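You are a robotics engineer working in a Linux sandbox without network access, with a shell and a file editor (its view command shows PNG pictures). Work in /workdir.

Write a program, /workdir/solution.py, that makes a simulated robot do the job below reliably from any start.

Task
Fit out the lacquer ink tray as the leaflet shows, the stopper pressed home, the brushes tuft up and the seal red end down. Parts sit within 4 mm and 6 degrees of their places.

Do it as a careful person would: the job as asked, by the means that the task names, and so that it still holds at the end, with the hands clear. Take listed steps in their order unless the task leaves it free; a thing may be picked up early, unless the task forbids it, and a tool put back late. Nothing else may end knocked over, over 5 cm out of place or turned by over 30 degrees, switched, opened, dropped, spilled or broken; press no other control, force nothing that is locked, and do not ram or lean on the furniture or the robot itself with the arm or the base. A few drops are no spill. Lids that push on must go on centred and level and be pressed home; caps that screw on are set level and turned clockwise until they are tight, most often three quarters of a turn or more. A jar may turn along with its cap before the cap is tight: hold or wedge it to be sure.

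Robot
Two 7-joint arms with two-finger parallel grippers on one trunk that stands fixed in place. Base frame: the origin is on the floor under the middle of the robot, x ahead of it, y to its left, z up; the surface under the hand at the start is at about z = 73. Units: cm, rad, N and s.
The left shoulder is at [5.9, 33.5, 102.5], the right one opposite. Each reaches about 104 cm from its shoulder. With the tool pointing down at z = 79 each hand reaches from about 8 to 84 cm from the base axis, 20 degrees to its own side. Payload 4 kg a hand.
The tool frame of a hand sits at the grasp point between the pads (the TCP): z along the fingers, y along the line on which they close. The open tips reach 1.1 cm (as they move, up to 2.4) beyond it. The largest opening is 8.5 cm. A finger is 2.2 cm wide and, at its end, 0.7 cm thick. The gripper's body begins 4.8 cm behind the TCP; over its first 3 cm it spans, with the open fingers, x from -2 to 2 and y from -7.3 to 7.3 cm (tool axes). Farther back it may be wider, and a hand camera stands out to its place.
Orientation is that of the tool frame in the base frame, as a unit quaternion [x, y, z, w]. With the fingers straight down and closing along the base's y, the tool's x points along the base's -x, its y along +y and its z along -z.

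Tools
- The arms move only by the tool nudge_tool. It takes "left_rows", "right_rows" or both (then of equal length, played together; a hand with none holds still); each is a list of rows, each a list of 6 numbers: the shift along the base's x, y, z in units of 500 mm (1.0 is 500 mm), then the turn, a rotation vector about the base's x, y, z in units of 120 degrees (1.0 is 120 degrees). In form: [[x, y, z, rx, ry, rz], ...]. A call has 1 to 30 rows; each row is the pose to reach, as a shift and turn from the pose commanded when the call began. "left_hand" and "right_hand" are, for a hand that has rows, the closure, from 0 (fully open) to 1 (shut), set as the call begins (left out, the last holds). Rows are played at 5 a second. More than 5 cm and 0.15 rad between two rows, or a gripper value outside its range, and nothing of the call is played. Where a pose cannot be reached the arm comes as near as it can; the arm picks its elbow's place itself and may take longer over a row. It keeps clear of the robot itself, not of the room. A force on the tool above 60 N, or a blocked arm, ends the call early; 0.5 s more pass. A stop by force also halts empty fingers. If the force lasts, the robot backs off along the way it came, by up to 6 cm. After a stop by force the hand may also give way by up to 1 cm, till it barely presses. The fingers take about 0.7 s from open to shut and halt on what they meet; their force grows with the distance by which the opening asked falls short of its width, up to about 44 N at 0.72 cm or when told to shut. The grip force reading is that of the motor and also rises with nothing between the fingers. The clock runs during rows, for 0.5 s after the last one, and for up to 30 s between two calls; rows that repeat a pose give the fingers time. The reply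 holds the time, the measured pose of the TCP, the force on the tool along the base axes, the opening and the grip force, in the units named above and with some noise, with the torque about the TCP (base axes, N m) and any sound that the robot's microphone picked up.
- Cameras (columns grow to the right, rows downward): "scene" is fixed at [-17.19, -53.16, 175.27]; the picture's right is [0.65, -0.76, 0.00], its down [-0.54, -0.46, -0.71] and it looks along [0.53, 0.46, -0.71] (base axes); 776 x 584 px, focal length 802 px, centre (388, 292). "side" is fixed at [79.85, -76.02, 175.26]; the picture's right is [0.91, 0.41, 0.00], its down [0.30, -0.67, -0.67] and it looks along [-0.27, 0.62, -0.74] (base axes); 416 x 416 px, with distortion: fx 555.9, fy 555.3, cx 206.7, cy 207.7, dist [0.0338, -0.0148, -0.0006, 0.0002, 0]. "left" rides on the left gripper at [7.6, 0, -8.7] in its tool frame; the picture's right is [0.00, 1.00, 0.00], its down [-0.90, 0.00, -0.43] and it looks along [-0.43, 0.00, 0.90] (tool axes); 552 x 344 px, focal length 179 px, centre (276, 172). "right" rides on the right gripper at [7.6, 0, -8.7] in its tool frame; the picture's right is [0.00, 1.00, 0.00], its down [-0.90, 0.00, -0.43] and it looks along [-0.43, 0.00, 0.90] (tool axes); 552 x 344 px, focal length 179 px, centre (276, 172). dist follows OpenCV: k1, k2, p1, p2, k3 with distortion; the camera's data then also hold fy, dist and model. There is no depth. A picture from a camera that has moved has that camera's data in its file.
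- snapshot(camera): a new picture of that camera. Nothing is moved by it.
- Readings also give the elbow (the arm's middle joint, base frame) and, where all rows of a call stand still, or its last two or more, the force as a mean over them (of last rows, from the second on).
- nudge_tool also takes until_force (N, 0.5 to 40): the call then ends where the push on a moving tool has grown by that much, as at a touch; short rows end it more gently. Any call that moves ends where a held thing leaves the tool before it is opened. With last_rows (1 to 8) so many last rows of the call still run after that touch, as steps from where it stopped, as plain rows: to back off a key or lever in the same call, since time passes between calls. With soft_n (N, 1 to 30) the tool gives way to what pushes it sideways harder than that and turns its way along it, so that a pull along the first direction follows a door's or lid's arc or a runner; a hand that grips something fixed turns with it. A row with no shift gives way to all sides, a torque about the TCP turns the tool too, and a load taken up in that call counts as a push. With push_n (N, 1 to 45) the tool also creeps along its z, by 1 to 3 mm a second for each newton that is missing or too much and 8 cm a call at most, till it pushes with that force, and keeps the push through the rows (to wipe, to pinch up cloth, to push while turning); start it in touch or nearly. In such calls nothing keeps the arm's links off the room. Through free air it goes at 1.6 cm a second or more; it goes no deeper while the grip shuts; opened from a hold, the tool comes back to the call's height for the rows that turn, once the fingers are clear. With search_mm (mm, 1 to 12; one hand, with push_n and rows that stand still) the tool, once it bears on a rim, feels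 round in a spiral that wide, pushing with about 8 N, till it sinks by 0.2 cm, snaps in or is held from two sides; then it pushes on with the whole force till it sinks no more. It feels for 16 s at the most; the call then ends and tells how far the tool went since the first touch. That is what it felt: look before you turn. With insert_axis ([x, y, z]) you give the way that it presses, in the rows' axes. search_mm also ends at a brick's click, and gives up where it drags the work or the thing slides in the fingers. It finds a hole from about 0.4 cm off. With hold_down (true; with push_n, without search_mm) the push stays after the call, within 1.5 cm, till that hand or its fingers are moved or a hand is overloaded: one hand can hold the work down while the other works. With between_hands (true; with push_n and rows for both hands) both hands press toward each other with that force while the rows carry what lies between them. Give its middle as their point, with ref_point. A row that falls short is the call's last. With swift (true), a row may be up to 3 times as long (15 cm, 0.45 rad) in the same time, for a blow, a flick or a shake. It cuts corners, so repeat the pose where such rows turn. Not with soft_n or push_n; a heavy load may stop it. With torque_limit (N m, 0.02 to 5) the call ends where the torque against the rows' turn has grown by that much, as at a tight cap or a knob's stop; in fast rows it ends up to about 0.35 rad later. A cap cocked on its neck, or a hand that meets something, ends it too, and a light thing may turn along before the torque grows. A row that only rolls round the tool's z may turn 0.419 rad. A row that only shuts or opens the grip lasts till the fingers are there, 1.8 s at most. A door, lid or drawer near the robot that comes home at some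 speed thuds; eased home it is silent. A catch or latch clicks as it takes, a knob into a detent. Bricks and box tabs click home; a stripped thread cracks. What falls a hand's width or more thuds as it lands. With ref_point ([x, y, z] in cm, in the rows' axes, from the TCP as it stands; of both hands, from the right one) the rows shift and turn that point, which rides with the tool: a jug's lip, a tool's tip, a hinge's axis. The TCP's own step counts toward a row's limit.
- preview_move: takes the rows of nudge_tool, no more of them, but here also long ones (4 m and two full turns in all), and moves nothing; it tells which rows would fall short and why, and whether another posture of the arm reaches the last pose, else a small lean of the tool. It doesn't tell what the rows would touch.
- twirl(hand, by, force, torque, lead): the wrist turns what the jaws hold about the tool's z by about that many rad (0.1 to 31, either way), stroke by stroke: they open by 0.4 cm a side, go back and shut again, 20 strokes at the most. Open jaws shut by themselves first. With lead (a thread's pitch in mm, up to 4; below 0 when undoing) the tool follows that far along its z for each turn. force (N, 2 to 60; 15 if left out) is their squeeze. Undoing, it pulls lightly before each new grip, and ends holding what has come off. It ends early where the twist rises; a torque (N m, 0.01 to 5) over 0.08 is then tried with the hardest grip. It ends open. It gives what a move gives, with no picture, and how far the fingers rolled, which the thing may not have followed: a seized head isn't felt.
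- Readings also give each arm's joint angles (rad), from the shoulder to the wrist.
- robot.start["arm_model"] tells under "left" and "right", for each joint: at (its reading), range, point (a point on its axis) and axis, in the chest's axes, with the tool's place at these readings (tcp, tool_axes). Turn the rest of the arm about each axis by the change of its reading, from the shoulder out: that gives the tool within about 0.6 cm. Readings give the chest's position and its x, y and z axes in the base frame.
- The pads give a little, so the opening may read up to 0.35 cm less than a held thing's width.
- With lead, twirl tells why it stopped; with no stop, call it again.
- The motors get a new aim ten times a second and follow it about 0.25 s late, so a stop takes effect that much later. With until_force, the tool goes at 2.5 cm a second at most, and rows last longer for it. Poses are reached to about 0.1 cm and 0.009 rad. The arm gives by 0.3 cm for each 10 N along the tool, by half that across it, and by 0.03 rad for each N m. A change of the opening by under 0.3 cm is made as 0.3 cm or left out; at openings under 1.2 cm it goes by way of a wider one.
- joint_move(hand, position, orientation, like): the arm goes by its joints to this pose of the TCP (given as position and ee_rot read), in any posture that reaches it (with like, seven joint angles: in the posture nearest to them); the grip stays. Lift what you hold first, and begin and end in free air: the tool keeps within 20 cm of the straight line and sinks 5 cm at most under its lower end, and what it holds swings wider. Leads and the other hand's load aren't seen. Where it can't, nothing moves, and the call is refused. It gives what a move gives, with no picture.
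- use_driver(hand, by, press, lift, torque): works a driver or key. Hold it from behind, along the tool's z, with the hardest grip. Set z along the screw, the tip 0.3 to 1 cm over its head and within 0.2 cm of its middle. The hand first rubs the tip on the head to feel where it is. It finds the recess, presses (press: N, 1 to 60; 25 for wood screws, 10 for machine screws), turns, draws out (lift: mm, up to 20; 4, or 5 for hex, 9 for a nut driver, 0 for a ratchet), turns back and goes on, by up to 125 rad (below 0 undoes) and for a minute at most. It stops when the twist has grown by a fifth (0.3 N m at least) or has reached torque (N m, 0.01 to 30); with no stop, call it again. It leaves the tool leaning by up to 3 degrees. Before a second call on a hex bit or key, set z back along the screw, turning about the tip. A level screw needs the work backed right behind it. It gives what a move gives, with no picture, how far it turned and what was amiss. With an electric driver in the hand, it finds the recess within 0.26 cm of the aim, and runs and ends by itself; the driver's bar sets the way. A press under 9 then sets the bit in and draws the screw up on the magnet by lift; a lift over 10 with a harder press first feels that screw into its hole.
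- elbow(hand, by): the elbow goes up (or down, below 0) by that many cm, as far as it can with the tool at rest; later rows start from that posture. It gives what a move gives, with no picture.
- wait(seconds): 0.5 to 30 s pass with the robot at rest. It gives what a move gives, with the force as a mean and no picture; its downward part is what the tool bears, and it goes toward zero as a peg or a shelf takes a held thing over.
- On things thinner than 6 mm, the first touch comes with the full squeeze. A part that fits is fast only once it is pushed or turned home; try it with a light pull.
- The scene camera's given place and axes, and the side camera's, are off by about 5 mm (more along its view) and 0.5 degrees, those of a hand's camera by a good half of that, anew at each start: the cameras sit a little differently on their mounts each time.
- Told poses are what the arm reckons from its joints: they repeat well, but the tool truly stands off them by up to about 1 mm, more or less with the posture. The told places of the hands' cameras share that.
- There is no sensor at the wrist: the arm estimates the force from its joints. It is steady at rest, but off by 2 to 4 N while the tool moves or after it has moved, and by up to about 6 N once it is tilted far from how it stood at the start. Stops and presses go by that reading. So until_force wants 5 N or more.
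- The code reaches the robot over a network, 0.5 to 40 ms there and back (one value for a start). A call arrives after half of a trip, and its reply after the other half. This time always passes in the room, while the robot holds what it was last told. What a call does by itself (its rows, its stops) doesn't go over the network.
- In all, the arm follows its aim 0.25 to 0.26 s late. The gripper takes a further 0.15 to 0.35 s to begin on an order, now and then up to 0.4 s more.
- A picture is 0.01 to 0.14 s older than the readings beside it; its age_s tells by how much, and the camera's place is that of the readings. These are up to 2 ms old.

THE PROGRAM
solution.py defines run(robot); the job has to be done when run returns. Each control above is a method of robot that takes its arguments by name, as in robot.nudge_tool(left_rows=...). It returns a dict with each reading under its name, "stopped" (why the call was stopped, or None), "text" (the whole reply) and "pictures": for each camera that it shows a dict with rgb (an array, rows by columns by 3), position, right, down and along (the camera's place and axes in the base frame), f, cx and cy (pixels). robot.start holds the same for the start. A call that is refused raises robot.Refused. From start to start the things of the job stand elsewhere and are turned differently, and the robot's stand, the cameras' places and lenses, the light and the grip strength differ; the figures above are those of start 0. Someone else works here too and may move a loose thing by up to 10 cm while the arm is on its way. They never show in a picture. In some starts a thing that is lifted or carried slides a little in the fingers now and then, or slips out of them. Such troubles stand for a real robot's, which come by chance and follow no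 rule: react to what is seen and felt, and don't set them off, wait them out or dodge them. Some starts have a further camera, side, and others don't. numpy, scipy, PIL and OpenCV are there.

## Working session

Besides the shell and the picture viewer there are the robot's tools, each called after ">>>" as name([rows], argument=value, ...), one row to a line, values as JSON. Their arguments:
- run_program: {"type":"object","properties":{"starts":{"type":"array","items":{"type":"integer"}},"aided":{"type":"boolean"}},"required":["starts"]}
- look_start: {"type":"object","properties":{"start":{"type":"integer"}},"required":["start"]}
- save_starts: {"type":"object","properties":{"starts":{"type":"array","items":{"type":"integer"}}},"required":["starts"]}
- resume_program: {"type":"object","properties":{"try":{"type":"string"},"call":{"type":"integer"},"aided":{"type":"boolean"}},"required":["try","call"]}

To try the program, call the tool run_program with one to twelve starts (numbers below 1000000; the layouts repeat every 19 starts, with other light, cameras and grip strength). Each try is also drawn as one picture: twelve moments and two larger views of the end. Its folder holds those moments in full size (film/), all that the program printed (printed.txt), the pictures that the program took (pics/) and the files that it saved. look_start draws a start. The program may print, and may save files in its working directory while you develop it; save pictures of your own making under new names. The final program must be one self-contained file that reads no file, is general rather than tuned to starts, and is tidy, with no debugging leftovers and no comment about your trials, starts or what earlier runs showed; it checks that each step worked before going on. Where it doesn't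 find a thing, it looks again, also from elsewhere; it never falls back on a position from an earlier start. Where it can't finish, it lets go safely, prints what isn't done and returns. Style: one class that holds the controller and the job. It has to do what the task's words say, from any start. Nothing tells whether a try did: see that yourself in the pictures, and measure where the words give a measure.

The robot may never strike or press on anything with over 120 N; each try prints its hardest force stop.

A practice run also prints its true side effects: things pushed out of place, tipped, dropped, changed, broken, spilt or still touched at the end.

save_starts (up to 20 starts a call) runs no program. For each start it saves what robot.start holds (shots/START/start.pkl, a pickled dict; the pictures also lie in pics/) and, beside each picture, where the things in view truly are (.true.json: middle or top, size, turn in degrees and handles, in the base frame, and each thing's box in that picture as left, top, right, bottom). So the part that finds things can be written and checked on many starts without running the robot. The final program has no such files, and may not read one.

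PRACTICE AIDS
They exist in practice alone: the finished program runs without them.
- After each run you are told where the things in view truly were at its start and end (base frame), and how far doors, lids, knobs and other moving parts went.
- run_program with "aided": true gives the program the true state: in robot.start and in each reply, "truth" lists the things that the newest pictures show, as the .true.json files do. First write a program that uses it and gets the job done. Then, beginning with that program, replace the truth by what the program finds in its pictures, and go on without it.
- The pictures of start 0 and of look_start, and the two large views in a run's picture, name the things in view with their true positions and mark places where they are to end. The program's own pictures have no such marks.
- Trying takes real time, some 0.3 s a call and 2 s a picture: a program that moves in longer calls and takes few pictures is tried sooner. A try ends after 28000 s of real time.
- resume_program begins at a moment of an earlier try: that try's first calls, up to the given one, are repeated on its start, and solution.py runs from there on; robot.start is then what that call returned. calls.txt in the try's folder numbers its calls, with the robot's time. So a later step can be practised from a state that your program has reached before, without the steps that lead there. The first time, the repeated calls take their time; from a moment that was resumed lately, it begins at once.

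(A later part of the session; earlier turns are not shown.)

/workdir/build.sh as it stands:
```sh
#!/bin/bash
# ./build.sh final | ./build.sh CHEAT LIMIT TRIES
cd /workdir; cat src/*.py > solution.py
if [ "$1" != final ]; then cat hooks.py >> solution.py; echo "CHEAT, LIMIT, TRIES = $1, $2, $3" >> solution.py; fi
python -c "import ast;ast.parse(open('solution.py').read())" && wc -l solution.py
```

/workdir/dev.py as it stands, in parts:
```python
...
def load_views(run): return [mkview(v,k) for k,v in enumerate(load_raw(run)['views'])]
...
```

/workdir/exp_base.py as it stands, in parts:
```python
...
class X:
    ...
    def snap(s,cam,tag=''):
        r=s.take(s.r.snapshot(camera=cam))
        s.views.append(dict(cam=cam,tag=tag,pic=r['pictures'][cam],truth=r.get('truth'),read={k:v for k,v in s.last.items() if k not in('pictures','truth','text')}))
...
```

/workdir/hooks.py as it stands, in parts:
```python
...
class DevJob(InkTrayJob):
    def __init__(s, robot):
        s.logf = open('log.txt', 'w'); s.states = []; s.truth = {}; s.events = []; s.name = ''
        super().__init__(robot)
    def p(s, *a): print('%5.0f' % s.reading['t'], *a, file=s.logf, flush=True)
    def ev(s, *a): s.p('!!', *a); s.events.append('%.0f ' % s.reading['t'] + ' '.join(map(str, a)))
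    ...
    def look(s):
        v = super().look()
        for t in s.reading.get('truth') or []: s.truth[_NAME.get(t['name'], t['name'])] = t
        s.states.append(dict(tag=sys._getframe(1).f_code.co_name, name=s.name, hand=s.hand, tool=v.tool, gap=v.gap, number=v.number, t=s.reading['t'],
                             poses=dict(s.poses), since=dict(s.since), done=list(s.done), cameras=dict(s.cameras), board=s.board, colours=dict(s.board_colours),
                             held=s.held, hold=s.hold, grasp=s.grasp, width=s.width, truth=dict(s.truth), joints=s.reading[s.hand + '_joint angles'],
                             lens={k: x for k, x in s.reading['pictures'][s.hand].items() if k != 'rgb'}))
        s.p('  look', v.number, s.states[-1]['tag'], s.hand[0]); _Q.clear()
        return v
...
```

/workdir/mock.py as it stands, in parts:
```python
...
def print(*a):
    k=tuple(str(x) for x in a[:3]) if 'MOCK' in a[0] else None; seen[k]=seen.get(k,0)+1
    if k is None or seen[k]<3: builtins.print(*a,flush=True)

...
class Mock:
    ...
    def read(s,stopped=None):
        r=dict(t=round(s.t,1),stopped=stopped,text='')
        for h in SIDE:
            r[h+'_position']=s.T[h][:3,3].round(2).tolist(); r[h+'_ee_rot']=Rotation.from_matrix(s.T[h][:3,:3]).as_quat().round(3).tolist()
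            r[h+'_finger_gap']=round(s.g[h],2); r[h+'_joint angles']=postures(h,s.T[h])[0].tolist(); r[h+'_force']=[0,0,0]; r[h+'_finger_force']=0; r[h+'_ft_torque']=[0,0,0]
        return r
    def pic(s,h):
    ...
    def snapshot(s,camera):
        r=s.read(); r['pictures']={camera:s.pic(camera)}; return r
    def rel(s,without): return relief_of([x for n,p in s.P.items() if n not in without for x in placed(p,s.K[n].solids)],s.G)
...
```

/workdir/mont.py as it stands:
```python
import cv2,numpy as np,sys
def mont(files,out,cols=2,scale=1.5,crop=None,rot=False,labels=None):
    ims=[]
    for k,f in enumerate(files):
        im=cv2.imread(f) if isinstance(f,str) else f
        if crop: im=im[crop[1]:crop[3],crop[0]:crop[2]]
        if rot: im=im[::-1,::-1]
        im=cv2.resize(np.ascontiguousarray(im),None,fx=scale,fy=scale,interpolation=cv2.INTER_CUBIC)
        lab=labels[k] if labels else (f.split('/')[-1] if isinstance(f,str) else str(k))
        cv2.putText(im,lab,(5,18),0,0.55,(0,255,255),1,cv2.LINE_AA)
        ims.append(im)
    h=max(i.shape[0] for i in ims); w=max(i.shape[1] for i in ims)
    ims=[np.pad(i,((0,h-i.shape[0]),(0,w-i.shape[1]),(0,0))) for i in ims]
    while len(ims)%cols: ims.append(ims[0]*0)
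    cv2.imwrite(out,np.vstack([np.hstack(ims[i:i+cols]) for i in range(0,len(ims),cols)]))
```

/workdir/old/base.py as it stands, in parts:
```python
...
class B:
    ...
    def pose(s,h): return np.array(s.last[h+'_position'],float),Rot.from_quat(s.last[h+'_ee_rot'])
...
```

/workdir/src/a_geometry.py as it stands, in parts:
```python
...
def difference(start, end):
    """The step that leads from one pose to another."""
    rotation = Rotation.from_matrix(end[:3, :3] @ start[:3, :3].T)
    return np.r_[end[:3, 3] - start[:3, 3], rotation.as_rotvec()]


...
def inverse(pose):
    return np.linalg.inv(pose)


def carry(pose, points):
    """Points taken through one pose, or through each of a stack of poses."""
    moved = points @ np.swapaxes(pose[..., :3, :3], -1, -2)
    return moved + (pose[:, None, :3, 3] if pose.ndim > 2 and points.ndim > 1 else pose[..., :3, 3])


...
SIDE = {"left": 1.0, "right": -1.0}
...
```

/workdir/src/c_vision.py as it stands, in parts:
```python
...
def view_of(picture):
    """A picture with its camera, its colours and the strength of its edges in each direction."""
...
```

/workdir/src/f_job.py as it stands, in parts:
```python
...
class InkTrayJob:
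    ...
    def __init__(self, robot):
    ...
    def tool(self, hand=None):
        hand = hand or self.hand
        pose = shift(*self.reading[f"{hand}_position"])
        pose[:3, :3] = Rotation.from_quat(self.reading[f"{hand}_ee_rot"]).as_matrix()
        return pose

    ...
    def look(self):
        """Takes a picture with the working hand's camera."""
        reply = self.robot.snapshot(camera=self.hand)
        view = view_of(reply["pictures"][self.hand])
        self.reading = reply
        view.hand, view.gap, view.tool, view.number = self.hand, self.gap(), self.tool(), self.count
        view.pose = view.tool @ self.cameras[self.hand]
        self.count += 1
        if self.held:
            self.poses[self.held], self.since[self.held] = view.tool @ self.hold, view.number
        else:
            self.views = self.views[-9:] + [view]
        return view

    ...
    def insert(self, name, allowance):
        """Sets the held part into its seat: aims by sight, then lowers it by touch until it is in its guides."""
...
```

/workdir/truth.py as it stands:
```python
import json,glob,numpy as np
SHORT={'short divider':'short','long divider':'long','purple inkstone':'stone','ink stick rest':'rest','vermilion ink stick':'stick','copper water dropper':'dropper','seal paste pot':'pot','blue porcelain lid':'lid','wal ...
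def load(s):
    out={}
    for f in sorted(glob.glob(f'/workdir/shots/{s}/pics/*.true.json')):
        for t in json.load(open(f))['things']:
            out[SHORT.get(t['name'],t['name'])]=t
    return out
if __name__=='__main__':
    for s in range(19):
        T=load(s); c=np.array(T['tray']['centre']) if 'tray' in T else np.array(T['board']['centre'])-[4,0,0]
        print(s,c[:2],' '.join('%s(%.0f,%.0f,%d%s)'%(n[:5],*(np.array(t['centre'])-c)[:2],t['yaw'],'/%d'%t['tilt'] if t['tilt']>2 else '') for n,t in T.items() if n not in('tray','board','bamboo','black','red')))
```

>>> run_program(starts=[19,20,21,23,26,31], aided=true)

```text
start 19: the program crashed; ended at 0 s after 1 calls; force stops 0; side effects: none; picture: runs/009_start19/film.png
truly, at the start (base frame, cm): short divider middle [65.0, 7.0, 74.6], turned -90.0 degrees; long divider middle [69.0, 7.0, 74.6], turned -90.0 degrees; purple inkstone middle [42.8, 23.3, 75.1], turned 104.0 degrees; ink stick rest middle [54.9, 26.5, 75.1], turned -26.0 degrees; vermilion ink stick middle [68.5, 27.2, 74.6], turned -150.0 degrees; copper water dropper middle [60.9, 38.8, 75.6], turned 118.0 degrees; seal paste pot middle [47.0, -19.0, 75.1], turned 77.0 degrees; blue porcelain lid middle [71.9, -19.2, 74.9], turned -88.0 degrees; walnut brush stand middle [50.0, -8.0, 75.7], turned -90.0 degrees; bamboo writing brush middle [65.0, -10.0, 83.8], turned -90.0 degrees; black writing brush middle [65.0, -16.0, 83.0], turned -90.0 degrees; red writing brush middle [65.0, -22.0, 82.1], turned -90.0 degrees; green stone seal middle [57.2, -21.2, 77.0], turned -158.0 degrees; brass stopper middle [69.3, 38.1, 74.6], turned 3.0 degrees; lacquer ink tray middle [51.0, 7.0, 74.9], turned -90.0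 degrees; ink kit board middle [55.0, 7.0, 75.0], turned -90.0 degrees
truly, at the end (base frame, cm): short divider middle [65.0, 7.0, 74.6], turned -90.0 degrees; long divider middle [69.0, 7.0, 74.6], turned -90.0 degrees; purple inkstone middle [42.8, 23.3, 75.1], turned 104.0 degrees; ink stick rest middle [54.9, 26.5, 75.1], turned -26.0 degrees; vermilion ink stick middle [68.5, 27.2, 74.6], turned -150.0 degrees; copper water dropper middle [60.9, 38.8, 75.6], turned 118.0 degrees; seal paste pot middle [47.0, -19.0, 75.1], turned 77.0 degrees; blue porcelain lid middle [71.9, -19.2, 74.9], turned -88.0 degrees; walnut brush stand middle [50.0, -8.0, 75.7], turned -90.0 degrees; bamboo writing brush middle [65.0, -10.0, 83.8], turned -90.0 degrees; black writing brush middle [65.0, -16.0, 83.0], turned -90.0 degrees; red writing brush middle [65.0, -22.0, 82.1], turned -90.0 degrees; green stone seal middle [57.2, -21.2, 77.0], turned -158.0 degrees; brass stopper middle [69.3, 38.1, 74.6], turned 3.0 degrees; lacquer ink tray middle [51.0, 7.0, 74.9], turned -90.0 degrees; ink kit board middle [55.0, 7.0, 75.0], turned -90.0 degrees
Traceback (most recent call last):
  File "solution.py", line 1734, in run
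    try: job.run()
         ~~~~~~~^^
  File "solution.py", line 1614, in run
    self.survey()
    ~~~~~~~~~~~^^
  File "solution.py", line 1231, in survey
    self.find_tray()
    ~~~~~~~~~~~~~~^^
  File "solution.py", line 1197, in find_tray
    views.append(self.look())
                 ~~~~~~~~~^^
  File "solution.py", line 1664, in look
    v = super().look()
  File "solution.py", line 1104, in look
    view.hand, view.gap, view.tool, view.number = self.hand, self.gap(), self.tool(), self.count
                                                             ~~~~~~~~^^
  File "solution.py", line 977, in gap
    return self.reading[f"{self.hand}_finger_gap"]
           ~~~~~~~~~~~~^^^^^^^^^^^^^^^^^^^^^^^^^^^
KeyError: 'left_finger_gap'

During handling of the above exception, another exception occurred:

Traceback (most recent call last):
  File "solution.py", line 1736, in run
    except Exception: job.ev(traceback.format_exc()[-500:])
                      ~~~~~~^^^^^^^^^^^^^^^^^^^^^^^^^^^^^^^
  File "solution.py", line 1645, in ev
    def ev(s, *a): s.p('!!', *a); s.events.append('%.0f ' % s.reading['t'] + ' '.join(map(str, a)))
                   ~~~^^^^^^^^^^
  File "solution.py", line 1644, in p
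    def p(s, *a): print('%5.0f' % s.reading['t'], *a, file=s.logf, flush=True)
                                  ~~~~~~~~~^^^^^
KeyError: 't'

During handling of the above exception, another exception occurred:

Traceback (most recent call last):
  File "solution.py", line 1738, in run
    pickle.dump(job.states, open('states.pkl', 'wb')); open('events.txt', 'w').write('\n'.join(job.events) + '\n'); print(len(job.events), 'events, t', job.reading['t'])
                                                                                                                                                        ~~~~~~~~~~~^^^^^
KeyError: 't'

start 20: the program crashed; ended at 0 s after 1 calls; force stops 0; side effects: none; picture: runs/009_start20/film.png
truly, at the start (base frame, cm): short divider middle [60.0, 2.0, 74.6], turned -90.0 degrees; long divider middle [64.0, 2.0, 74.6], turned -90.0 degrees; purple inkstone middle [42.5, 18.5, 75.1], turned -90.0 degrees; ink stick rest middle [38.4, 31.5, 75.1], turned 82.0 degrees; vermilion ink stick middle [64.6, 18.1, 74.6], turned -7.0 degrees; copper water dropper middle [57.0, 32.4, 75.6], turned 42.0 degrees; seal paste pot middle [34.9, -21.8, 75.1], turned 76.0 degrees; blue porcelain lid middle [46.3, -23.5, 75.2], turned 115.0 degrees; walnut brush stand middle [45.0, -13.0, 75.7], turned -90.0 degrees; bamboo writing brush middle [60.0, -15.0, 83.8], turned -90.0 degrees; black writing brush middle [60.0, -21.0, 83.0], turned -90.0 degrees; red writing brush middle [60.0, -27.0, 82.1], turned -90.0 degrees; green stone seal middle [60.4, -30.7, 77.0], turned 11.0 degrees; brass stopper middle [50.9, 23.8, 74.6], turned 105.0 degrees; lacquer ink tray middle [46.0, 2.0, 74.9], turned -90.0 degrees;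 ink kit board middle [50.0, 2.0, 75.0], turned -90.0 degrees
truly, at the end (base frame, cm): short divider middle [60.0, 2.0, 74.6], turned -90.0 degrees; long divider middle [64.0, 2.0, 74.6], turned -90.0 degrees; purple inkstone middle [42.5, 18.5, 75.1], turned -90.0 degrees; ink stick rest middle [38.4, 31.5, 75.1], turned 82.0 degrees; vermilion ink stick middle [64.6, 18.1, 74.6], turned -7.0 degrees; copper water dropper middle [57.0, 32.4, 75.6], turned 42.0 degrees; seal paste pot middle [34.9, -21.8, 75.1], turned 76.0 degrees; blue porcelain lid middle [46.3, -23.5, 75.2], turned 115.0 degrees; walnut brush stand middle [45.0, -13.0, 75.7], turned -90.0 degrees; bamboo writing brush middle [60.0, -15.0, 83.8], turned -90.0 degrees; black writing brush middle [60.0, -21.0, 83.0], turned -90.0 degrees; red writing brush middle [60.0, -27.0, 82.1], turned -90.0 degrees; green stone seal middle [60.4, -30.7, 77.0], turned 11.0 degrees; brass stopper middle [50.9, 23.8, 74.6], turned 105.0 degrees; lacquer ink tray middle [46.0, 2.0, 74.9], turned -90.0 degrees; ink kit board middle [50.0, 2.0, 75.0], turned -90.0 degrees
Traceback (most recent call last):
  File "solution.py", line 1734, in run
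    try: job.run()
         ~~~~~~~^^
  File "solution.py", line 1614, in run
    self.survey()
    ~~~~~~~~~~~^^
  File "solution.py", line 1231, in survey
    self.find_tray()
    ~~~~~~~~~~~~~~^^
  File "solution.py", line 1197, in find_tray
    views.append(self.look())
                 ~~~~~~~~~^^
  File "solution.py", line 1664, in look
    v = super().look()
  File "solution.py", line 1104, in look
    view.hand, view.gap, view.tool, view.number = self.hand, self.gap(), self.tool(), self.count
                                                             ~~~~~~~~^^
  File "solution.py", line 977, in gap
    return self.reading[f"{self.hand}_finger_gap"]
           ~~~~~~~~~~~~^^^^^^^^^^^^^^^^^^^^^^^^^^^
KeyError: 'left_finger_gap'

During handling of the above exception, another exception occurred:

Traceback (most recent call last):
  File "solution.py", line 1736, in run
    except Exception: job.ev(traceback.format_exc()[-500:])
                      ~~~~~~^^^^^^^^^^^^^^^^^^^^^^^^^^^^^^^
  File "solution.py", line 1645, in ev
    def ev(s, *a): s.p('!!', *a); s.events.append('%.0f ' % s.reading['t'] + ' '.join(map(str, a)))
                   ~~~^^^^^^^^^^
  File "solution.py", line 1644, in p
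    def p(s, *a): print('%5.0f' % s.reading['t'], *a, file=s.logf, flush=True)
                                  ~~~~~~~~~^^^^^
KeyError: 't'

During handling of the above exception, another exception occurred:

Traceback (most recent call last):
  File "solution.py", line 1738, in run
    pickle.dump(job.states, open('states.pkl', 'wb')); open('events.txt', 'w').write('\n'.join(job.events) + '\n'); print(len(job.events), 'events, t', job.reading['t'])
                                                                                                                                                        ~~~~~~~~~~~^^^^^
KeyError: 't'

start 21: the program crashed; ended at 0 s after 1 calls; force stops 0; side effects: none; picture: runs/009_start21/film.png
truly, at the start (base frame, cm): short divider middle [60.0, 2.0, 74.6], turned -90.0 degrees; long divider middle [57.9, 5.9, 74.6], turned -92.0 degrees; purple inkstone middle [45.9, 16.9, 75.1], turned -73.0 degrees; ink stick rest middle [41.3, 31.7, 75.1], turned 22.0 degrees; vermilion ink stick middle [61.0, 22.1, 75.0], turned 163.0 degrees; copper water dropper middle [51.5, 30.4, 75.6], turned -176.0 degrees; seal paste pot middle [46.7, -19.6, 75.1], turned -6.0 degrees; blue porcelain lid middle [40.7, -29.1, 75.2], turned -32.0 degrees; walnut brush stand middle [45.0, -13.0, 75.7], turned -90.0 degrees; bamboo writing brush middle [60.0, -15.0, 83.8], turned -90.0 degrees; black writing brush middle [60.0, -21.0, 83.0], turned -90.0 degrees; red writing brush middle [60.0, -27.0, 82.1], turned -90.0 degrees; green stone seal middle [65.6, -11.7, 77.0], turned -179.0 degrees; brass stopper middle [62.7, 32.6, 74.6], turned 105.0 degrees; lacquer ink tray middle [46.0, 2.0, 74.9], turned -90.0 degrees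; ink kit board middle [50.0, 2.0, 75.0], turned -90.0 degrees
truly, at the end (base frame, cm): short divider middle [60.0, 2.0, 74.6], turned -90.0 degrees; long divider middle [57.9, 5.9, 74.6], turned -92.0 degrees; purple inkstone middle [45.9, 16.9, 75.1], turned -73.0 degrees; ink stick rest middle [41.3, 31.7, 75.1], turned 22.0 degrees; vermilion ink stick middle [61.0, 22.1, 75.0], turned 163.0 degrees; copper water dropper middle [51.5, 30.4, 75.6], turned -176.0 degrees; seal paste pot middle [46.7, -19.6, 75.1], turned -6.0 degrees; blue porcelain lid middle [40.7, -29.1, 75.2], turned -32.0 degrees; walnut brush stand middle [45.0, -13.0, 75.7], turned -90.0 degrees; bamboo writing brush middle [60.0, -15.0, 83.8], turned -90.0 degrees; black writing brush middle [60.0, -21.0, 83.0], turned -90.0 degrees; red writing brush middle [60.0, -27.0, 82.1], turned -90.0 degrees; green stone seal middle [65.6, -11.7, 77.0], turned -179.0 degrees; brass stopper middle [62.7, 32.6, 74.6], turned 105.0 degrees; lacquer ink tray middle [46.0, 2.0, 74.9], turned -90.0 degrees; ink kit board middle [50.0, 2.0, 75.0], turned -90.0 degrees
Traceback (most recent call last):
  File "solution.py", line 1734, in run
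    try: job.run()
         ~~~~~~~^^
  File "solution.py", line 1614, in run
    self.survey()
    ~~~~~~~~~~~^^
  File "solution.py", line 1231, in survey
    self.find_tray()
    ~~~~~~~~~~~~~~^^
  File "solution.py", line 1197, in find_tray
    views.append(self.look())
                 ~~~~~~~~~^^
  File "solution.py", line 1664, in look
    v = super().look()
  File "solution.py", line 1104, in look
    view.hand, view.gap, view.tool, view.number = self.hand, self.gap(), self.tool(), self.count
                                                             ~~~~~~~~^^
  File "solution.py", line 977, in gap
    return self.reading[f"{self.hand}_finger_gap"]
           ~~~~~~~~~~~~^^^^^^^^^^^^^^^^^^^^^^^^^^^
KeyError: 'left_finger_gap'

During handling of the above exception, another exception occurred:

Traceback (most recent call last):
  File "solution.py", line 1736, in run
    except Exception: job.ev(traceback.format_exc()[-500:])
                      ~~~~~~^^^^^^^^^^^^^^^^^^^^^^^^^^^^^^^
  File "solution.py", line 1645, in ev
    def ev(s, *a): s.p('!!', *a); s.events.append('%.0f ' % s.reading['t'] + ' '.join(map(str, a)))
                   ~~~^^^^^^^^^^
  File "solution.py", line 1644, in p
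    def p(s, *a): print('%5.0f' % s.reading['t'], *a, file=s.logf, flush=True)
                                  ~~~~~~~~~^^^^^
KeyError: 't'

During handling of the above exception, another exception occurred:

Traceback (most recent call last):
  File "solution.py", line 1738, in run
    pickle.dump(job.states, open('states.pkl', 'wb')); open('events.txt', 'w').write('\n'.join(job.events) + '\n'); print(len(job.events), 'events, t', job.reading['t'])
                                                                                                                                                        ~~~~~~~~~~~^^^^^
KeyError: 't'

start 23: the program crashed; ended at 0 s after 1 calls; force stops 0; side effects: none; picture: runs/009_start23/film.png
truly, at the start (base frame, cm): short divider middle [55.0, -8.0, 74.6], turned -90.0 degrees; long divider middle [60.3, -15.7, 74.6], turned 93.0 degrees; purple inkstone middle [37.5, 8.5, 75.1], turned -90.0 degrees; ink stick rest middle [35.0, 19.6, 75.1], turned -32.0 degrees; vermilion ink stick middle [54.0, 12.1, 74.9], turned -71.0 degrees; copper water dropper middle [50.4, 21.7, 75.6], turned -13.0 degrees; seal paste pot middle [47.6, -39.7, 75.1], turned 82.0 degrees; blue porcelain lid middle [37.9, -40.5, 75.2], turned -95.0 degrees; walnut brush stand middle [40.0, -23.0, 75.7], turned -90.0 degrees; bamboo writing brush middle [55.0, -25.0, 83.8], turned -90.0 degrees; black writing brush middle [55.0, -31.0, 83.0], turned -90.0 degrees; red writing brush middle [55.0, -37.0, 82.1], turned -90.0 degrees; green stone seal middle [32.6, -29.0, 77.0], turned -131.0 degrees; brass stopper middle [50.1, 4.4, 74.6], turned 145.0 degrees; lacquer ink tray middle [41.0, -8.0, 74.9], turned -90.0 degrees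; ink kit board middle [45.0, -8.0, 75.0], turned -90.0 degrees
truly, at the end (base frame, cm): short divider middle [55.0, -8.0, 74.6], turned -90.0 degrees; long divider middle [60.3, -15.7, 74.6], turned 93.0 degrees; purple inkstone middle [37.5, 8.5, 75.1], turned -90.0 degrees; ink stick rest middle [35.0, 19.6, 75.1], turned -32.0 degrees; vermilion ink stick middle [54.0, 12.1, 74.9], turned -71.0 degrees; copper water dropper middle [50.4, 21.7, 75.6], turned -13.0 degrees; seal paste pot middle [47.6, -39.7, 75.1], turned 82.0 degrees; blue porcelain lid middle [37.9, -40.5, 75.2], turned -95.0 degrees; walnut brush stand middle [40.0, -23.0, 75.7], turned -90.0 degrees; bamboo writing brush middle [55.0, -25.0, 83.8], turned -90.0 degrees; black writing brush middle [55.0, -31.0, 83.0], turned -90.0 degrees; red writing brush middle [55.0, -37.0, 82.1], turned -90.0 degrees; green stone seal middle [32.6, -29.0, 77.0], turned -131.0 degrees; brass stopper middle [50.1, 4.4, 74.6], turned 145.0 degrees; lacquer ink tray middle [41.0, -8.0, 74.9], turned -90.0 degrees; ink kit board middle [45.0, -8.0, 75.0], turned -90.0 degrees
Traceback (most recent call last):
  File "solution.py", line 1734, in run
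    try: job.run()
         ~~~~~~~^^
  File "solution.py", line 1614, in run
    self.survey()
    ~~~~~~~~~~~^^
  File "solution.py", line 1231, in survey
    self.find_tray()
    ~~~~~~~~~~~~~~^^
  File "solution.py", line 1197, in find_tray
    views.append(self.look())
                 ~~~~~~~~~^^
  File "solution.py", line 1664, in look
    v = super().look()
  File "solution.py", line 1104, in look
    view.hand, view.gap, view.tool, view.number = self.hand, self.gap(), self.tool(), self.count
                                                             ~~~~~~~~^^
  File "solution.py", line 977, in gap
    return self.reading[f"{self.hand}_finger_gap"]
           ~~~~~~~~~~~~^^^^^^^^^^^^^^^^^^^^^^^^^^^
KeyError: 'left_finger_gap'

During handling of the above exception, another exception occurred:

Traceback (most recent call last):
  File "solution.py", line 1736, in run
    except Exception: job.ev(traceback.format_exc()[-500:])
                      ~~~~~~^^^^^^^^^^^^^^^^^^^^^^^^^^^^^^^
  File "solution.py", line 1645, in ev
    def ev(s, *a): s.p('!!', *a); s.events.append('%.0f ' % s.reading['t'] + ' '.join(map(str, a)))
                   ~~~^^^^^^^^^^
  File "solution.py", line 1644, in p
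    def p(s, *a): print('%5.0f' % s.reading['t'], *a, file=s.logf, flush=True)
                                  ~~~~~~~~~^^^^^
KeyError: 't'

During handling of the above exception, another exception occurred:

Traceback (most recent call last):
  File "solution.py", line 1738, in run
    pickle.dump(job.states, open('states.pkl', 'wb')); open('events.txt', 'w').write('\n'.join(job.events) + '\n'); print(len(job.events), 'events, t', job.reading['t'])
                                                                                                                                                        ~~~~~~~~~~~^^^^^
KeyError: 't'

start 26: the program crashed; ended at 0 s after 1 calls; force stops 0; side effects: none; picture: runs/009_start26/film.png
truly, at the start (base frame, cm): short divider middle [66.5, -29.4, 74.6], turned -4.0 degrees; long divider middle [79.0, -8.0, 74.6], turned -90.0 degrees; purple inkstone middle [52.8, 9.5, 75.1], turned -75.0 degrees; ink stick rest middle [51.0, 21.5, 75.1], turned 39.0 degrees; vermilion ink stick middle [73.7, 8.2, 75.2], turned -23.0 degrees; copper water dropper middle [65.1, 6.3, 75.6], turned 156.0 degrees; seal paste pot middle [68.1, -39.9, 75.1], turned 107.0 degrees; blue porcelain lid middle [50.6, -40.2, 75.2], turned 140.0 degrees; walnut brush stand middle [60.0, -23.0, 75.7], turned -90.0 degrees; bamboo writing brush middle [75.0, -25.0, 83.8], turned -90.0 degrees; black writing brush middle [75.0, -31.0, 83.0], turned -90.0 degrees; red writing brush middle [75.0, -37.0, 82.1], turned -90.0 degrees; green stone seal middle [56.7, -34.1, 77.0], turned 12.0 degrees; brass stopper middle [62.8, 15.8, 74.6], turned -62.0 degrees; lacquer ink tray middle [61.0, -8.0, 74.9], turned -90.0 degrees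; ink kit board middle [65.0, -8.0, 75.0], turned -90.0 degrees
truly, at the end (base frame, cm): short divider middle [66.5, -29.4, 74.6], turned -4.0 degrees; long divider middle [79.0, -8.0, 74.6], turned -90.0 degrees; purple inkstone middle [52.8, 9.5, 75.1], turned -75.0 degrees; ink stick rest middle [51.0, 21.5, 75.1], turned 39.0 degrees; vermilion ink stick middle [73.7, 8.2, 75.2], turned -23.0 degrees; copper water dropper middle [65.1, 6.3, 75.6], turned 156.0 degrees; seal paste pot middle [68.1, -39.9, 75.1], turned 107.0 degrees; blue porcelain lid middle [50.6, -40.2, 75.2], turned 140.0 degrees; walnut brush stand middle [60.0, -23.0, 75.7], turned -90.0 degrees; bamboo writing brush middle [75.0, -25.0, 83.8], turned -90.0 degrees; black writing brush middle [75.0, -31.0, 83.0], turned -90.0 degrees; red writing brush middle [75.0, -37.0, 82.1], turned -90.0 degrees; green stone seal middle [56.7, -34.1, 77.0], turned 12.0 degrees; brass stopper middle [62.8, 15.8, 74.6], turned -62.0 degrees; lacquer ink tray middle [61.0, -8.0, 74.9], turned -90.0 degrees; ink kit board middle [65.0, -8.0, 75.0], turned -90.0 degrees
Traceback (most recent call last):
  File "solution.py", line 1734, in run
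    try: job.run()
         ~~~~~~~^^
  File "solution.py", line 1614, in run
    self.survey()
    ~~~~~~~~~~~^^
  File "solution.py", line 1231, in survey
    self.find_tray()
    ~~~~~~~~~~~~~~^^
  File "solution.py", line 1197, in find_tray
    views.append(self.look())
                 ~~~~~~~~~^^
  File "solution.py", line 1664, in look
    v = super().look()
  File "solution.py", line 1104, in look
    view.hand, view.gap, view.tool, view.number = self.hand, self.gap(), self.tool(), self.count
                                                             ~~~~~~~~^^
  File "solution.py", line 977, in gap
    return self.reading[f"{self.hand}_finger_gap"]
           ~~~~~~~~~~~~^^^^^^^^^^^^^^^^^^^^^^^^^^^
KeyError: 'left_finger_gap'

During handling of the above exception, another exception occurred:

Traceback (most recent call last):
  File "solution.py", line 1736, in run
    except Exception: job.ev(traceback.format_exc()[-500:])
                      ~~~~~~^^^^^^^^^^^^^^^^^^^^^^^^^^^^^^^
  File "solution.py", line 1645, in ev
    def ev(s, *a): s.p('!!', *a); s.events.append('%.0f ' % s.reading['t'] + ' '.join(map(str, a)))
                   ~~~^^^^^^^^^^
  File "solution.py", line 1644, in p
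    def p(s, *a): print('%5.0f' % s.reading['t'], *a, file=s.logf, flush=True)
                                  ~~~~~~~~~^^^^^
KeyError: 't'

During handling of the above exception, another exception occurred:

Traceback (most recent call last):
  File "solution.py", line 1738, in run
    pickle.dump(job.states, open('states.pkl', 'wb')); open('events.txt', 'w').write('\n'.join(job.events) + '\n'); print(len(job.events), 'events, t', job.reading['t'])
                                                                                                                                                        ~~~~~~~~~~~^^^^^
KeyError: 't'

start 31: the program crashed; ended at 0 s after 1 calls; force stops 0; side effects: none; picture: runs/009_start31/film.png
truly, at the start (base frame, cm): short divider middle [64.7, -22.3, 74.6], turned -98.0 degrees; long divider middle [64.0, 2.0, 74.6], turned -90.0 degrees; purple inkstone middle [35.6, 21.9, 75.1], turned 95.0 degrees; ink stick rest middle [41.0, 32.8, 75.1], turned -66.0 degrees; vermilion ink stick middle [52.5, 19.9, 74.6], turned -19.0 degrees; copper water dropper middle [45.6, 16.2, 75.6], turned -9.0 degrees; seal paste pot middle [38.5, -24.9, 75.1], turned 150.0 degrees; blue porcelain lid middle [47.0, -30.1, 75.2], turned -178.0 degrees; walnut brush stand middle [43.1, -12.0, 75.7], turned -80.0 degrees; bamboo writing brush middle [60.0, -15.0, 83.8], turned -90.0 degrees; black writing brush middle [60.0, -21.0, 83.0], turned -90.0 degrees; red writing brush middle [60.0, -27.0, 82.1], turned -90.0 degrees; green stone seal middle [64.4, -10.0, 77.0], turned -82.0 degrees; brass stopper middle [57.7, 17.0, 74.6], turned -170.0 degrees; lacquer ink tray middle [46.0, 2.0, 74.9], turned -90.0 degrees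; ink kit board middle [50.0, 2.0, 75.0], turned -90.0 degrees
truly, at the end (base frame, cm): short divider middle [64.7, -22.3, 74.6], turned -98.0 degrees; long divider middle [64.0, 2.0, 74.6], turned -90.0 degrees; purple inkstone middle [35.6, 21.9, 75.1], turned 95.0 degrees; ink stick rest middle [41.0, 32.8, 75.1], turned -66.0 degrees; vermilion ink stick middle [52.5, 19.9, 74.6], turned -19.0 degrees; copper water dropper middle [45.6, 16.2, 75.6], turned -9.0 degrees; seal paste pot middle [38.5, -24.9, 75.1], turned 150.0 degrees; blue porcelain lid middle [47.0, -30.1, 75.2], turned -178.0 degrees; walnut brush stand middle [43.1, -12.0, 75.7], turned -80.0 degrees; bamboo writing brush middle [60.0, -15.0, 83.8], turned -90.0 degrees; black writing brush middle [60.0, -21.0, 83.0], turned -90.0 degrees; red writing brush middle [60.0, -27.0, 82.1], turned -90.0 degrees; green stone seal middle [64.4, -10.0, 77.0], turned -82.0 degrees; brass stopper middle [57.7, 17.0, 74.6], turned -170.0 degrees; lacquer ink tray middle [46.0, 2.0, 74.9], turned -90.0 degrees; ink kit board middle [50.0, 2.0, 75.0], turned -90.0 degrees
Traceback (most recent call last):
  File "solution.py", line 1734, in run
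    try: job.run()
         ~~~~~~~^^
  File "solution.py", line 1614, in run
    self.survey()
    ~~~~~~~~~~~^^
  File "solution.py", line 1231, in survey
    self.find_tray()
    ~~~~~~~~~~~~~~^^
  File "solution.py", line 1197, in find_tray
    views.append(self.look())
                 ~~~~~~~~~^^
  File "solution.py", line 1664, in look
    v = super().look()
  File "solution.py", line 1104, in look
    view.hand, view.gap, view.tool, view.number = self.hand, self.gap(), self.tool(), self.count
                                                             ~~~~~~~~^^
  File "solution.py", line 977, in gap
    return self.reading[f"{self.hand}_finger_gap"]
           ~~~~~~~~~~~~^^^^^^^^^^^^^^^^^^^^^^^^^^^
KeyError: 'left_finger_gap'

During handling of the above exception, another exception occurred:

Traceback (most recent call last):
  File "solution.py", line 1736, in run
    except Exception: job.ev(traceback.format_exc()[-500:])
                      ~~~~~~^^^^^^^^^^^^^^^^^^^^^^^^^^^^^^^
  File "solution.py", line 1645, in ev
    def ev(s, *a): s.p('!!', *a); s.events.append('%.0f ' % s.reading['t'] + ' '.join(map(str, a)))
                   ~~~^^^^^^^^^^
  File "solution.py", line 1644, in p
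    def p(s, *a): print('%5.0f' % s.reading['t'], *a, file=s.logf, flush=True)
                                  ~~~~~~~~~^^^^^
KeyError: 't'

During handling of the above exception, another exception occurred:

Traceback (most recent call last):
  File "solution.py", line 1738, in run
    pickle.dump(job.states, open('states.pkl', 'wb')); open('events.txt', 'w').write('\n'.join(job.events) + '\n'); print(len(job.events), 'events, t', job.reading['t'])
                                                                                                                                                        ~~~~~~~~~~~^^^^^
KeyError: 't'
```

```bash
cd /workdir && cat exp_base.py | head -70; ls runs/009_start19 runs/009_start19/pics; cat runs/009_start19/calls.txt | head -5; cat runs/009_start19/pics/*left.json | head -40 | tr -d '\n ' | cut -c1-900
```

```text
import pickle
SHORT={'short divider':'short','long divider':'long','purple inkstone':'stone','ink stick rest':'rest','vermilion ink stick':'stick','copper water dropper':'dropper','seal paste pot':'pot','blue porcelain lid':'lid','walnut brush stand':'stand','bamboo writing brush':'bamboo','black writing brush':'black','red writing brush':'red','green stone seal':'seal','brass stopper':'stopper','lacquer ink tray':'tray','ink kit board':'board'}
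np.set_printoptions(precision=2,suppress=True,linewidth=200)
def tipz(gap): return 1.1+np.sqrt(5.71**2-(gap/2-0.49)**2)-4.3
class X:
    def __init__(s,robot):
        s.r=robot; s.last=robot.start; s.views=[]; s.tr={}; s.log=open('log.txt','w'); s.take(robot.start)
        s.aim={h:s.tool(h) for h in SIDE}
    def p(s,*a): print(*a,file=s.log,flush=True)
    def take(s,r):
        for t in r.get('truth') or []: s.tr[SHORT.get(t['name'],t['name'])]=t
        if 'left_position' in r: s.last=r
        return r
    def tool(s,h):
        T=shift(*s.last[h+'_position']); T[:3,:3]=Rotation.from_quat(s.last[h+'_ee_rot']).as_matrix(); return T
    def rep(s,what,h,T):
        d=difference(T,s.tool(h))
        s.p(what,h,'t',s.last['t'],T[:3,3],'err',d[:3],np.round(d[3:]*1000),'F',s.last[h+'_force'],'gap',s.last[h+'_finger_gap'],s.last[h+'_finger_force'],s.last['stopped'])
    def jump(s,h,T):
        J,c=postures(h,T); q=J[c.argmin()]
        try:
            s.take(s.r.joint_move(hand=h,position=T[:3,3].tolist(),orientation=Rotation.from_matrix(T[:3,:3]).as_quat().tolist(),like=q.tolist()))
        except s.r.Refused as e:
            s.p('REFUSED',e,c.min()); return False
        s.aim[h]=T.copy(); s.rep('jump',h,T); s.p('   q',q,np.array(s.last[h+'_joint angles']),round(c.min(),2)); return True
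    def move(s,h,T,step=2.0,gap=None,hold=1,**kw):
        d=difference(s.aim[h],T)
        n=int(min(28,max(1,np.ceil(np.linalg.norm(d[:3])/step),np.ceil(np.linalg.norm(d[3:])/0.12))))
        rows=[(d*min(k,n)/n/([50]*3+[np.radians(120)]*3)).tolist() for k in range(1,n+1+hold)]
        if gap is not None: kw[h+'_hand']=float(np.clip(1-gap/8.52,0,1))
        s.take(s.r.nudge_tool(**{h+'_rows':rows},**kw)); s.rep('move',h,T)
        s.aim[h]=s.tool(h) if s.last['stopped'] or np.linalg.norm(difference(T,s.tool(h))[:3])>0.6 else T.copy()
        return s.last
    def grip(s,h,gap): return s.move(h,s.aim[h],gap=gap,hold=4)
    def snap(s,cam,tag=''):
        r=s.take(s.r.snapshot(camera=cam))
        s.views.append(dict(cam=cam,tag=tag,pic=r['pictures'][cam],truth=r.get('truth'),read={k:v for k,v in s.last.items() if k not in('pictures','truth','text')}))
    def save(s):
        pickle.dump(dict(views=s.views,start=s.r.start),open('views.pkl','wb'))
def top(x,y,z,yaw,pitch=0): return shift(x,y,z)@turn('z',yaw)@turn('y',-pitch)@DOWN
def best(h,cands): return min(cands,key=lambda T:postures(h,T)[1].min())
runs/009_start19:
calls.txt
events.txt
film
film.png
log.txt
pics
printed.txt
solution.py
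states.pkl

runs/009_start19/pics:
000_left.json
000_left.png
000_right.json
000_right.png
000_scene.json
000_scene.png
000_side.json
000_side.png
001_left.json
001_left.png
1 0.2 s snapshot
{"position":[43.5,18.5,112.77],"right":[0.0019,1.0,0.0019],"down":[0.9016,-0.0026,0.4325],"along":[0.4325,0.0009,-0.9016],"f":179.0,"cx":276.0,"cy":172.0,"age_s":0.04}{"position":[43.5,18.49,112.77],"right":[0.0019,1.0,0.0017],"down":[0.9016,-0.0025,0.4326],"along":[0.4326,0.0008,-0.9016],"f":179.0,"cx":276.0,"cy":172.0,"age_s":0.049}
```

```bash
cd /workdir && cat > /tmp/c.py <<'E'
import sys; sys.path.insert(0,'/workdir')
from dev import *
for run in ['005_start3','008_start11']:
    V=load_views(run)
    for h in SIDE:
        M=[inverse(v.tool)@v.pose for v in V if v.hand==h]
        if M:
            D=np.array([difference(M[0],m) for m in M])*[1,1,1,57,57,57]
            print(run,h,len(M),M[0][:3,3],D.std(0).round(3),abs(D-D.mean(0)).max(0).round(3))
E
python /tmp/c.py
```

```text
005_start3 left 9 [ 7.57  0.03 -8.69] [0.05 0.04 0.01 0.03 0.03 0.03] [0.12 0.07 0.02 0.04 0.06 0.08]
005_start3 right 9 [ 7.68 -0.05 -8.65] [0.02 0.02 0.02 0.05 0.04 0.03] [0.04 0.04 0.04 0.09 0.07 0.05]
008_start11 left 19 [ 7.66 -0.08 -8.67] [0.02 0.06 0.01 0.06 0.04 0.03] [0.05 0.09 0.03 0.13 0.08 0.07]
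008_start11 right 1 [ 7.59  0.05 -8.69] [0. 0. 0. 0. 0. 0.] [0. 0. 0. 0. 0. 0.]
```

```bash
cd /workdir && cat > /tmp/c.py <<'E'
import sys; sys.path.insert(0,'/workdir')
from dev import *
np.set_printoptions(precision=3,suppress=True,linewidth=200)
for run in ['005_start3','008_start11']:
    V=load_views(run)
    for v in V:
        if v.hand in SIDE and (v.hand=='left' or run[2]=='5'):
            M=inverse(v.tool)@v.pose
            print(v.hand[0],v.tag[:10].ljust(10),v.read['t'],v.tool[:3,3].round(1),'local',M[:3,3],'world',v.pose[:3,3]-carry(v.tool,np.array([7.6,0,-8.7])),Rotation.from_matrix(M[:3,:3]).as_rotvec()*57.3)
E
python /tmp/c.py | cut -c1-170
```

```text
l survey     3.1 [45.9 15.  98. ] local [ 7.57  0.03 -8.69] world [ 0.03  0.03 -0.01] [-19.972 -20.005  88.392]
l survey     4.8 [61.1 15.  98. ] local [ 7.567  0.03  -8.675] world [ 0.033  0.03  -0.025] [-20.048 -20.048  88.37 ]
l survey     6.6 [60.5 -0.7 98. ] local [ 7.53  0.03 -8.69] world [ 0.07  0.03 -0.01] [-19.989 -19.989  88.398]
l survey     8.4 [46.1 -3.  98. ] local [ 7.55  0.04 -8.68] world [ 0.05  0.04 -0.02] [-19.999 -20.017  88.376]
l cal        10.3 [ 49.  -13.   84.9] local [ 7.54  0.02 -8.69] world [ 0.06  0.02 -0.01] [-19.99  -19.989  88.412]
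l cal        13.7 [46.  -9.9 85. ] local [ 7.625 -0.06  -8.688] world [ 0.06  -0.025 -0.011] [-19.951 -20.035  88.39 ]
l cal        16.7 [ 43. -13.  86.] local [ 7.701 -0.044 -8.668] world [ 0.107  0.026 -0.032] [-19.942 -20.032  88.374]
l cal        20.0 [ 46. -10.  84.] local [ 7.591 -0.068 -8.703] world [ 0.069 -0.002  0.   ] [-19.956 -20.056  88.359]
l cal        23.2 [ 44. -13.  83.] local [ 7.584  0.022 -8.663] world [ 0.028  0.022 -0.029] [-20.024 -20.025  88.29 ]
r survey     32.5 [ 46. -41.  98.] local [ 7.68 -0.05 -8.65] world [-0.08 -0.05 -0.05] [-20.043 -20.014  88.379]
r survey     34.2 [ 61. -41.  98.] local [ 7.72 -0.02 -8.65] world [-0.12 -0.02 -0.05] [-20.019 -20.005  88.37 ]
r survey     36.0 [ 61. -25.  98.] local [ 7.71 -0.01 -8.62] world [-0.11 -0.01 -0.08] [-20.052 -20.024  88.372]
r survey     37.8 [ 46. -23.  98.] local [ 7.7   -0.003 -8.63 ] world [-0.1   -0.003 -0.07 ] [-19.945 -20.057  88.355]
r cal        39.7 [ 49. -13.  85.] local [ 7.697 -0.06  -8.654] world [-0.097 -0.06  -0.045] [-20.011 -19.981  88.304]
r cal        41.9 [ 47.7 -14.3  85. ] local [ 7.67  -0.072 -8.675] world [-0.099 -0.018 -0.025] [-20.093 -19.944  88.393]
r cal        42.7 [ 47.7 -14.4  85. ] local [ 7.649 -0.044 -8.661] world [-0.066 -0.006 -0.04 ] [-19.911 -19.985  88.297]
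r cal        43.4 [ 47.6 -14.5  85. ] local [ 7.683 -0.037 -8.641] world [-0.089  0.02  -0.059] [-19.986 -20.029  88.293]
r cal        45.6 [ 44.1 -13.   83.1] local [ 7.688 -0.064 -8.69 ] world [-0.079 -0.064 -0.04 ] [-19.989 -19.906  88.395]
l            0.0 [ 44.9   9.9 105.2] local [ 7.657 -0.083 -8.675] world [-0.057 -0.083 -0.025] [-19.912 -20.093  88.476]
l            2.2 [ 44.9   9.9 105.2] local [ 7.657 -0.093 -8.675] world [-0.057 -0.093 -0.025] [-19.908 -20.076  88.472]
l short_pre  5.7 [55.  -2.9 82.9] local [ 7.72   0.046 -8.69 ] world [-0.046 -0.12  -0.01 ] [-19.982 -19.921  88.533]
l short_hove 11.6 [43.5 -0.6 79.9] local [ 7.69   0.045 -8.71 ] world [-0.045 -0.09   0.01 ] [-19.965 -19.871  88.483]
l short_afte 26.1 [43.6 -0.9 78.2] local [ 7.66   0.026 -8.687] world [-0.026 -0.059 -0.013] [-19.939 -19.913  88.521]
l short_done 41.6 [43.5 -0.5 86.1] local [ 7.687  0.049 -8.697] world [-0.048 -0.087 -0.002] [-19.924 -19.998  88.498]
l            41.6 [43.5 -0.5 86.1] local [ 7.687  0.049 -8.697] world [-0.048 -0.087 -0.002] [-19.924 -19.998  88.498]
l long_pre   43.2 [59.  -3.  82.6] local [ 7.695  0.042 -8.702] world [-0.042 -0.095  0.002] [-19.869 -19.905  88.514]
l long_hover 51.1 [41.  -0.6 79.5] local [ 7.67  -0.082 -8.71 ] world [-0.07  -0.082  0.01 ] [-19.921 -19.989  88.487]
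l long_touch 52.6 [41.  -0.5 78.5] local [ 7.64  -0.097 -8.69 ] world [-0.04  -0.097 -0.01 ] [-19.895 -19.965  88.516]
l long_touch 60.5 [41.  -0.4 78.7] local [ 7.674 -0.077 -8.66 ] world [-0.075 -0.076 -0.04 ] [-19.83  -20.098  88.433]
l long_after 65.0 [41.  -0.4 77.9] local [ 7.685 -0.046 -8.69 ] world [-0.085 -0.045 -0.01 ] [-19.879 -20.1    88.467]
l long_after 73.1 [40.9 -0.9 78.6] local [ 7.648 -0.033 -8.686] world [-0.048 -0.033 -0.014] [-19.956 -19.996  88.422]
l long_done  92.5 [40.9 -0.6 87.2] local [ 7.66  -0.068 -8.688] world [-0.059 -0.069 -0.013] [-19.925 -19.975  88.519]
l            92.5 [40.9 -0.6 87.2] local [ 7.67  -0.068 -8.698] world [-0.069 -0.069 -0.003] [-19.928 -19.973  88.522]
l stone_pre  94.0 [37.5 13.5 83.4] local [ 7.693 -0.067 -8.697] world [-0.093 -0.067 -0.004] [-19.932 -19.985  88.505]
l stone_hove 100.3 [37.7 -4.  80.7] local [ 7.682 -0.084 -8.696] world [-0.083 -0.083 -0.005] [-19.969 -19.931  88.547]
l stone_touc 101.5 [37.7 -4.  80.3] local [ 7.64  -0.086 -8.711] world [-0.041 -0.086  0.011] [-19.87  -19.967  88.485]
l stone_done 124.9 [37.7 -3.8 87.4] local [ 7.69  -0.072 -8.69 ] world [-0.09  -0.072 -0.01 ] [-19.881 -20.002  88.549]
```

```bash
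cd /workdir && python - <<'E'
p='src/f_job.py'; s=open(p).read()
s=s.replace('''        reply = self.robot.snapshot(camera=self.hand)
        view = view_of(reply["pictures"][self.hand])
        self.reading = reply
''','''        view = view_of(self.robot.snapshot(camera=self.hand)["pictures"][self.hand])
''')
open(p,'w').write(s)
p='hooks.py'; s=open(p).read()
s=s.replace("""        super().__init__(robot)
""","""        class Tap:
            def __getattr__(_, k): return getattr(robot, k)
            def snapshot(_, camera): s.snap = robot.snapshot(camera=camera); return s.snap
        super().__init__(Tap())
""")
s=s.replace("s.reading.get('truth') or []","s.snap.get('truth') or []").replace("s.reading['pictures'][s.hand].items()","s.snap['pictures'][s.hand].items()")
open(p,'w').write(s)
p='mock.py'; s=open(p).read()
s=s.replace("r=s.read(); r['pictures']={camera:s.pic(camera)}; return r","return dict(pictures={camera:s.pic(camera)},text='',stopped=None)")
open(p,'w').write(s)
E
./build.sh True 110 3; cat /tmp/m/t.py; cd /tmp/m && python t.py 2>&1 | tail -3
```

```text
1740 solution.py
import sys; sys.path.insert(0,'/workdir')
from mock import Mock
import solution
solution.run(Mock(int(sys.argv[1])))
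    solution.run(Mock(int(sys.argv[1])))
                          ~~~~~~~~^^^
IndexError: list index out of range
```

>>> run_program(starts=[20], aided=true)

```text
start 20: the program ran to its end; ended at 110 s after 67 calls; force stops 0; side effects: none; picture: runs/010_start20/film.png
truly, at the start (base frame, cm): short divider middle [60.0, 2.0, 74.6], turned -90.0 degrees; long divider middle [64.0, 2.0, 74.6], turned -90.0 degrees; purple inkstone middle [42.5, 18.5, 75.1], turned -90.0 degrees; ink stick rest middle [38.4, 31.5, 75.1], turned 82.0 degrees; vermilion ink stick middle [64.6, 18.1, 74.6], turned -7.0 degrees; copper water dropper middle [57.0, 32.4, 75.6], turned 42.0 degrees; seal paste pot middle [34.9, -21.8, 75.1], turned 76.0 degrees; blue porcelain lid middle [46.3, -23.5, 75.2], turned 115.0 degrees; walnut brush stand middle [45.0, -13.0, 75.7], turned -90.0 degrees; bamboo writing brush middle [60.0, -15.0, 83.8], turned -90.0 degrees; black writing brush middle [60.0, -21.0, 83.0], turned -90.0 degrees; red writing brush middle [60.0, -27.0, 82.1], turned -90.0 degrees; green stone seal middle [60.4, -30.7, 77.0], turned 11.0 degrees; brass stopper middle [50.9, 23.8, 74.6], turned 105.0 degrees; lacquer ink tray middle [46.0, 2.0, 74.9], turned -90.0 degrees; ink kit board middle [50.0, 2.0, 75.0], turned -90.0 degrees
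truly, at the end (base frame, cm): short divider middle [60.0, 2.0, 74.6], turned -90.0 degrees; long divider middle [64.0, 2.0, 74.6], turned -90.0 degrees; purple inkstone middle [42.5, 18.5, 75.1], turned -90.0 degrees; ink stick rest middle [38.4, 31.5, 75.1], turned 82.0 degrees; vermilion ink stick middle [64.6, 18.1, 74.6], turned -7.0 degrees; copper water dropper middle [57.0, 32.4, 75.6], turned 42.0 degrees; seal paste pot middle [34.9, -21.8, 75.1], turned 76.0 degrees; blue porcelain lid middle [46.3, -23.5, 75.2], turned 115.0 degrees; walnut brush stand middle [45.0, -13.0, 75.7], turned -90.0 degrees; bamboo writing brush middle [60.0, -15.0, 83.8], turned -90.0 degrees; black writing brush middle [60.0, -21.0, 83.0], turned -90.0 degrees; red writing brush middle [60.0, -27.0, 82.1], turned -90.0 degrees; green stone seal middle [60.4, -30.7, 77.0], turned 11.0 degrees; brass stopper middle [50.9, 23.8, 74.6], turned 105.0 degrees; ink kit board middle [50.0, 2.0, 75.0], turned -90.0 degrees; lacquer ink tray middle [46.0, 2.0, 74.9], turned -90.0 degrees
3 events, t 110.3
```

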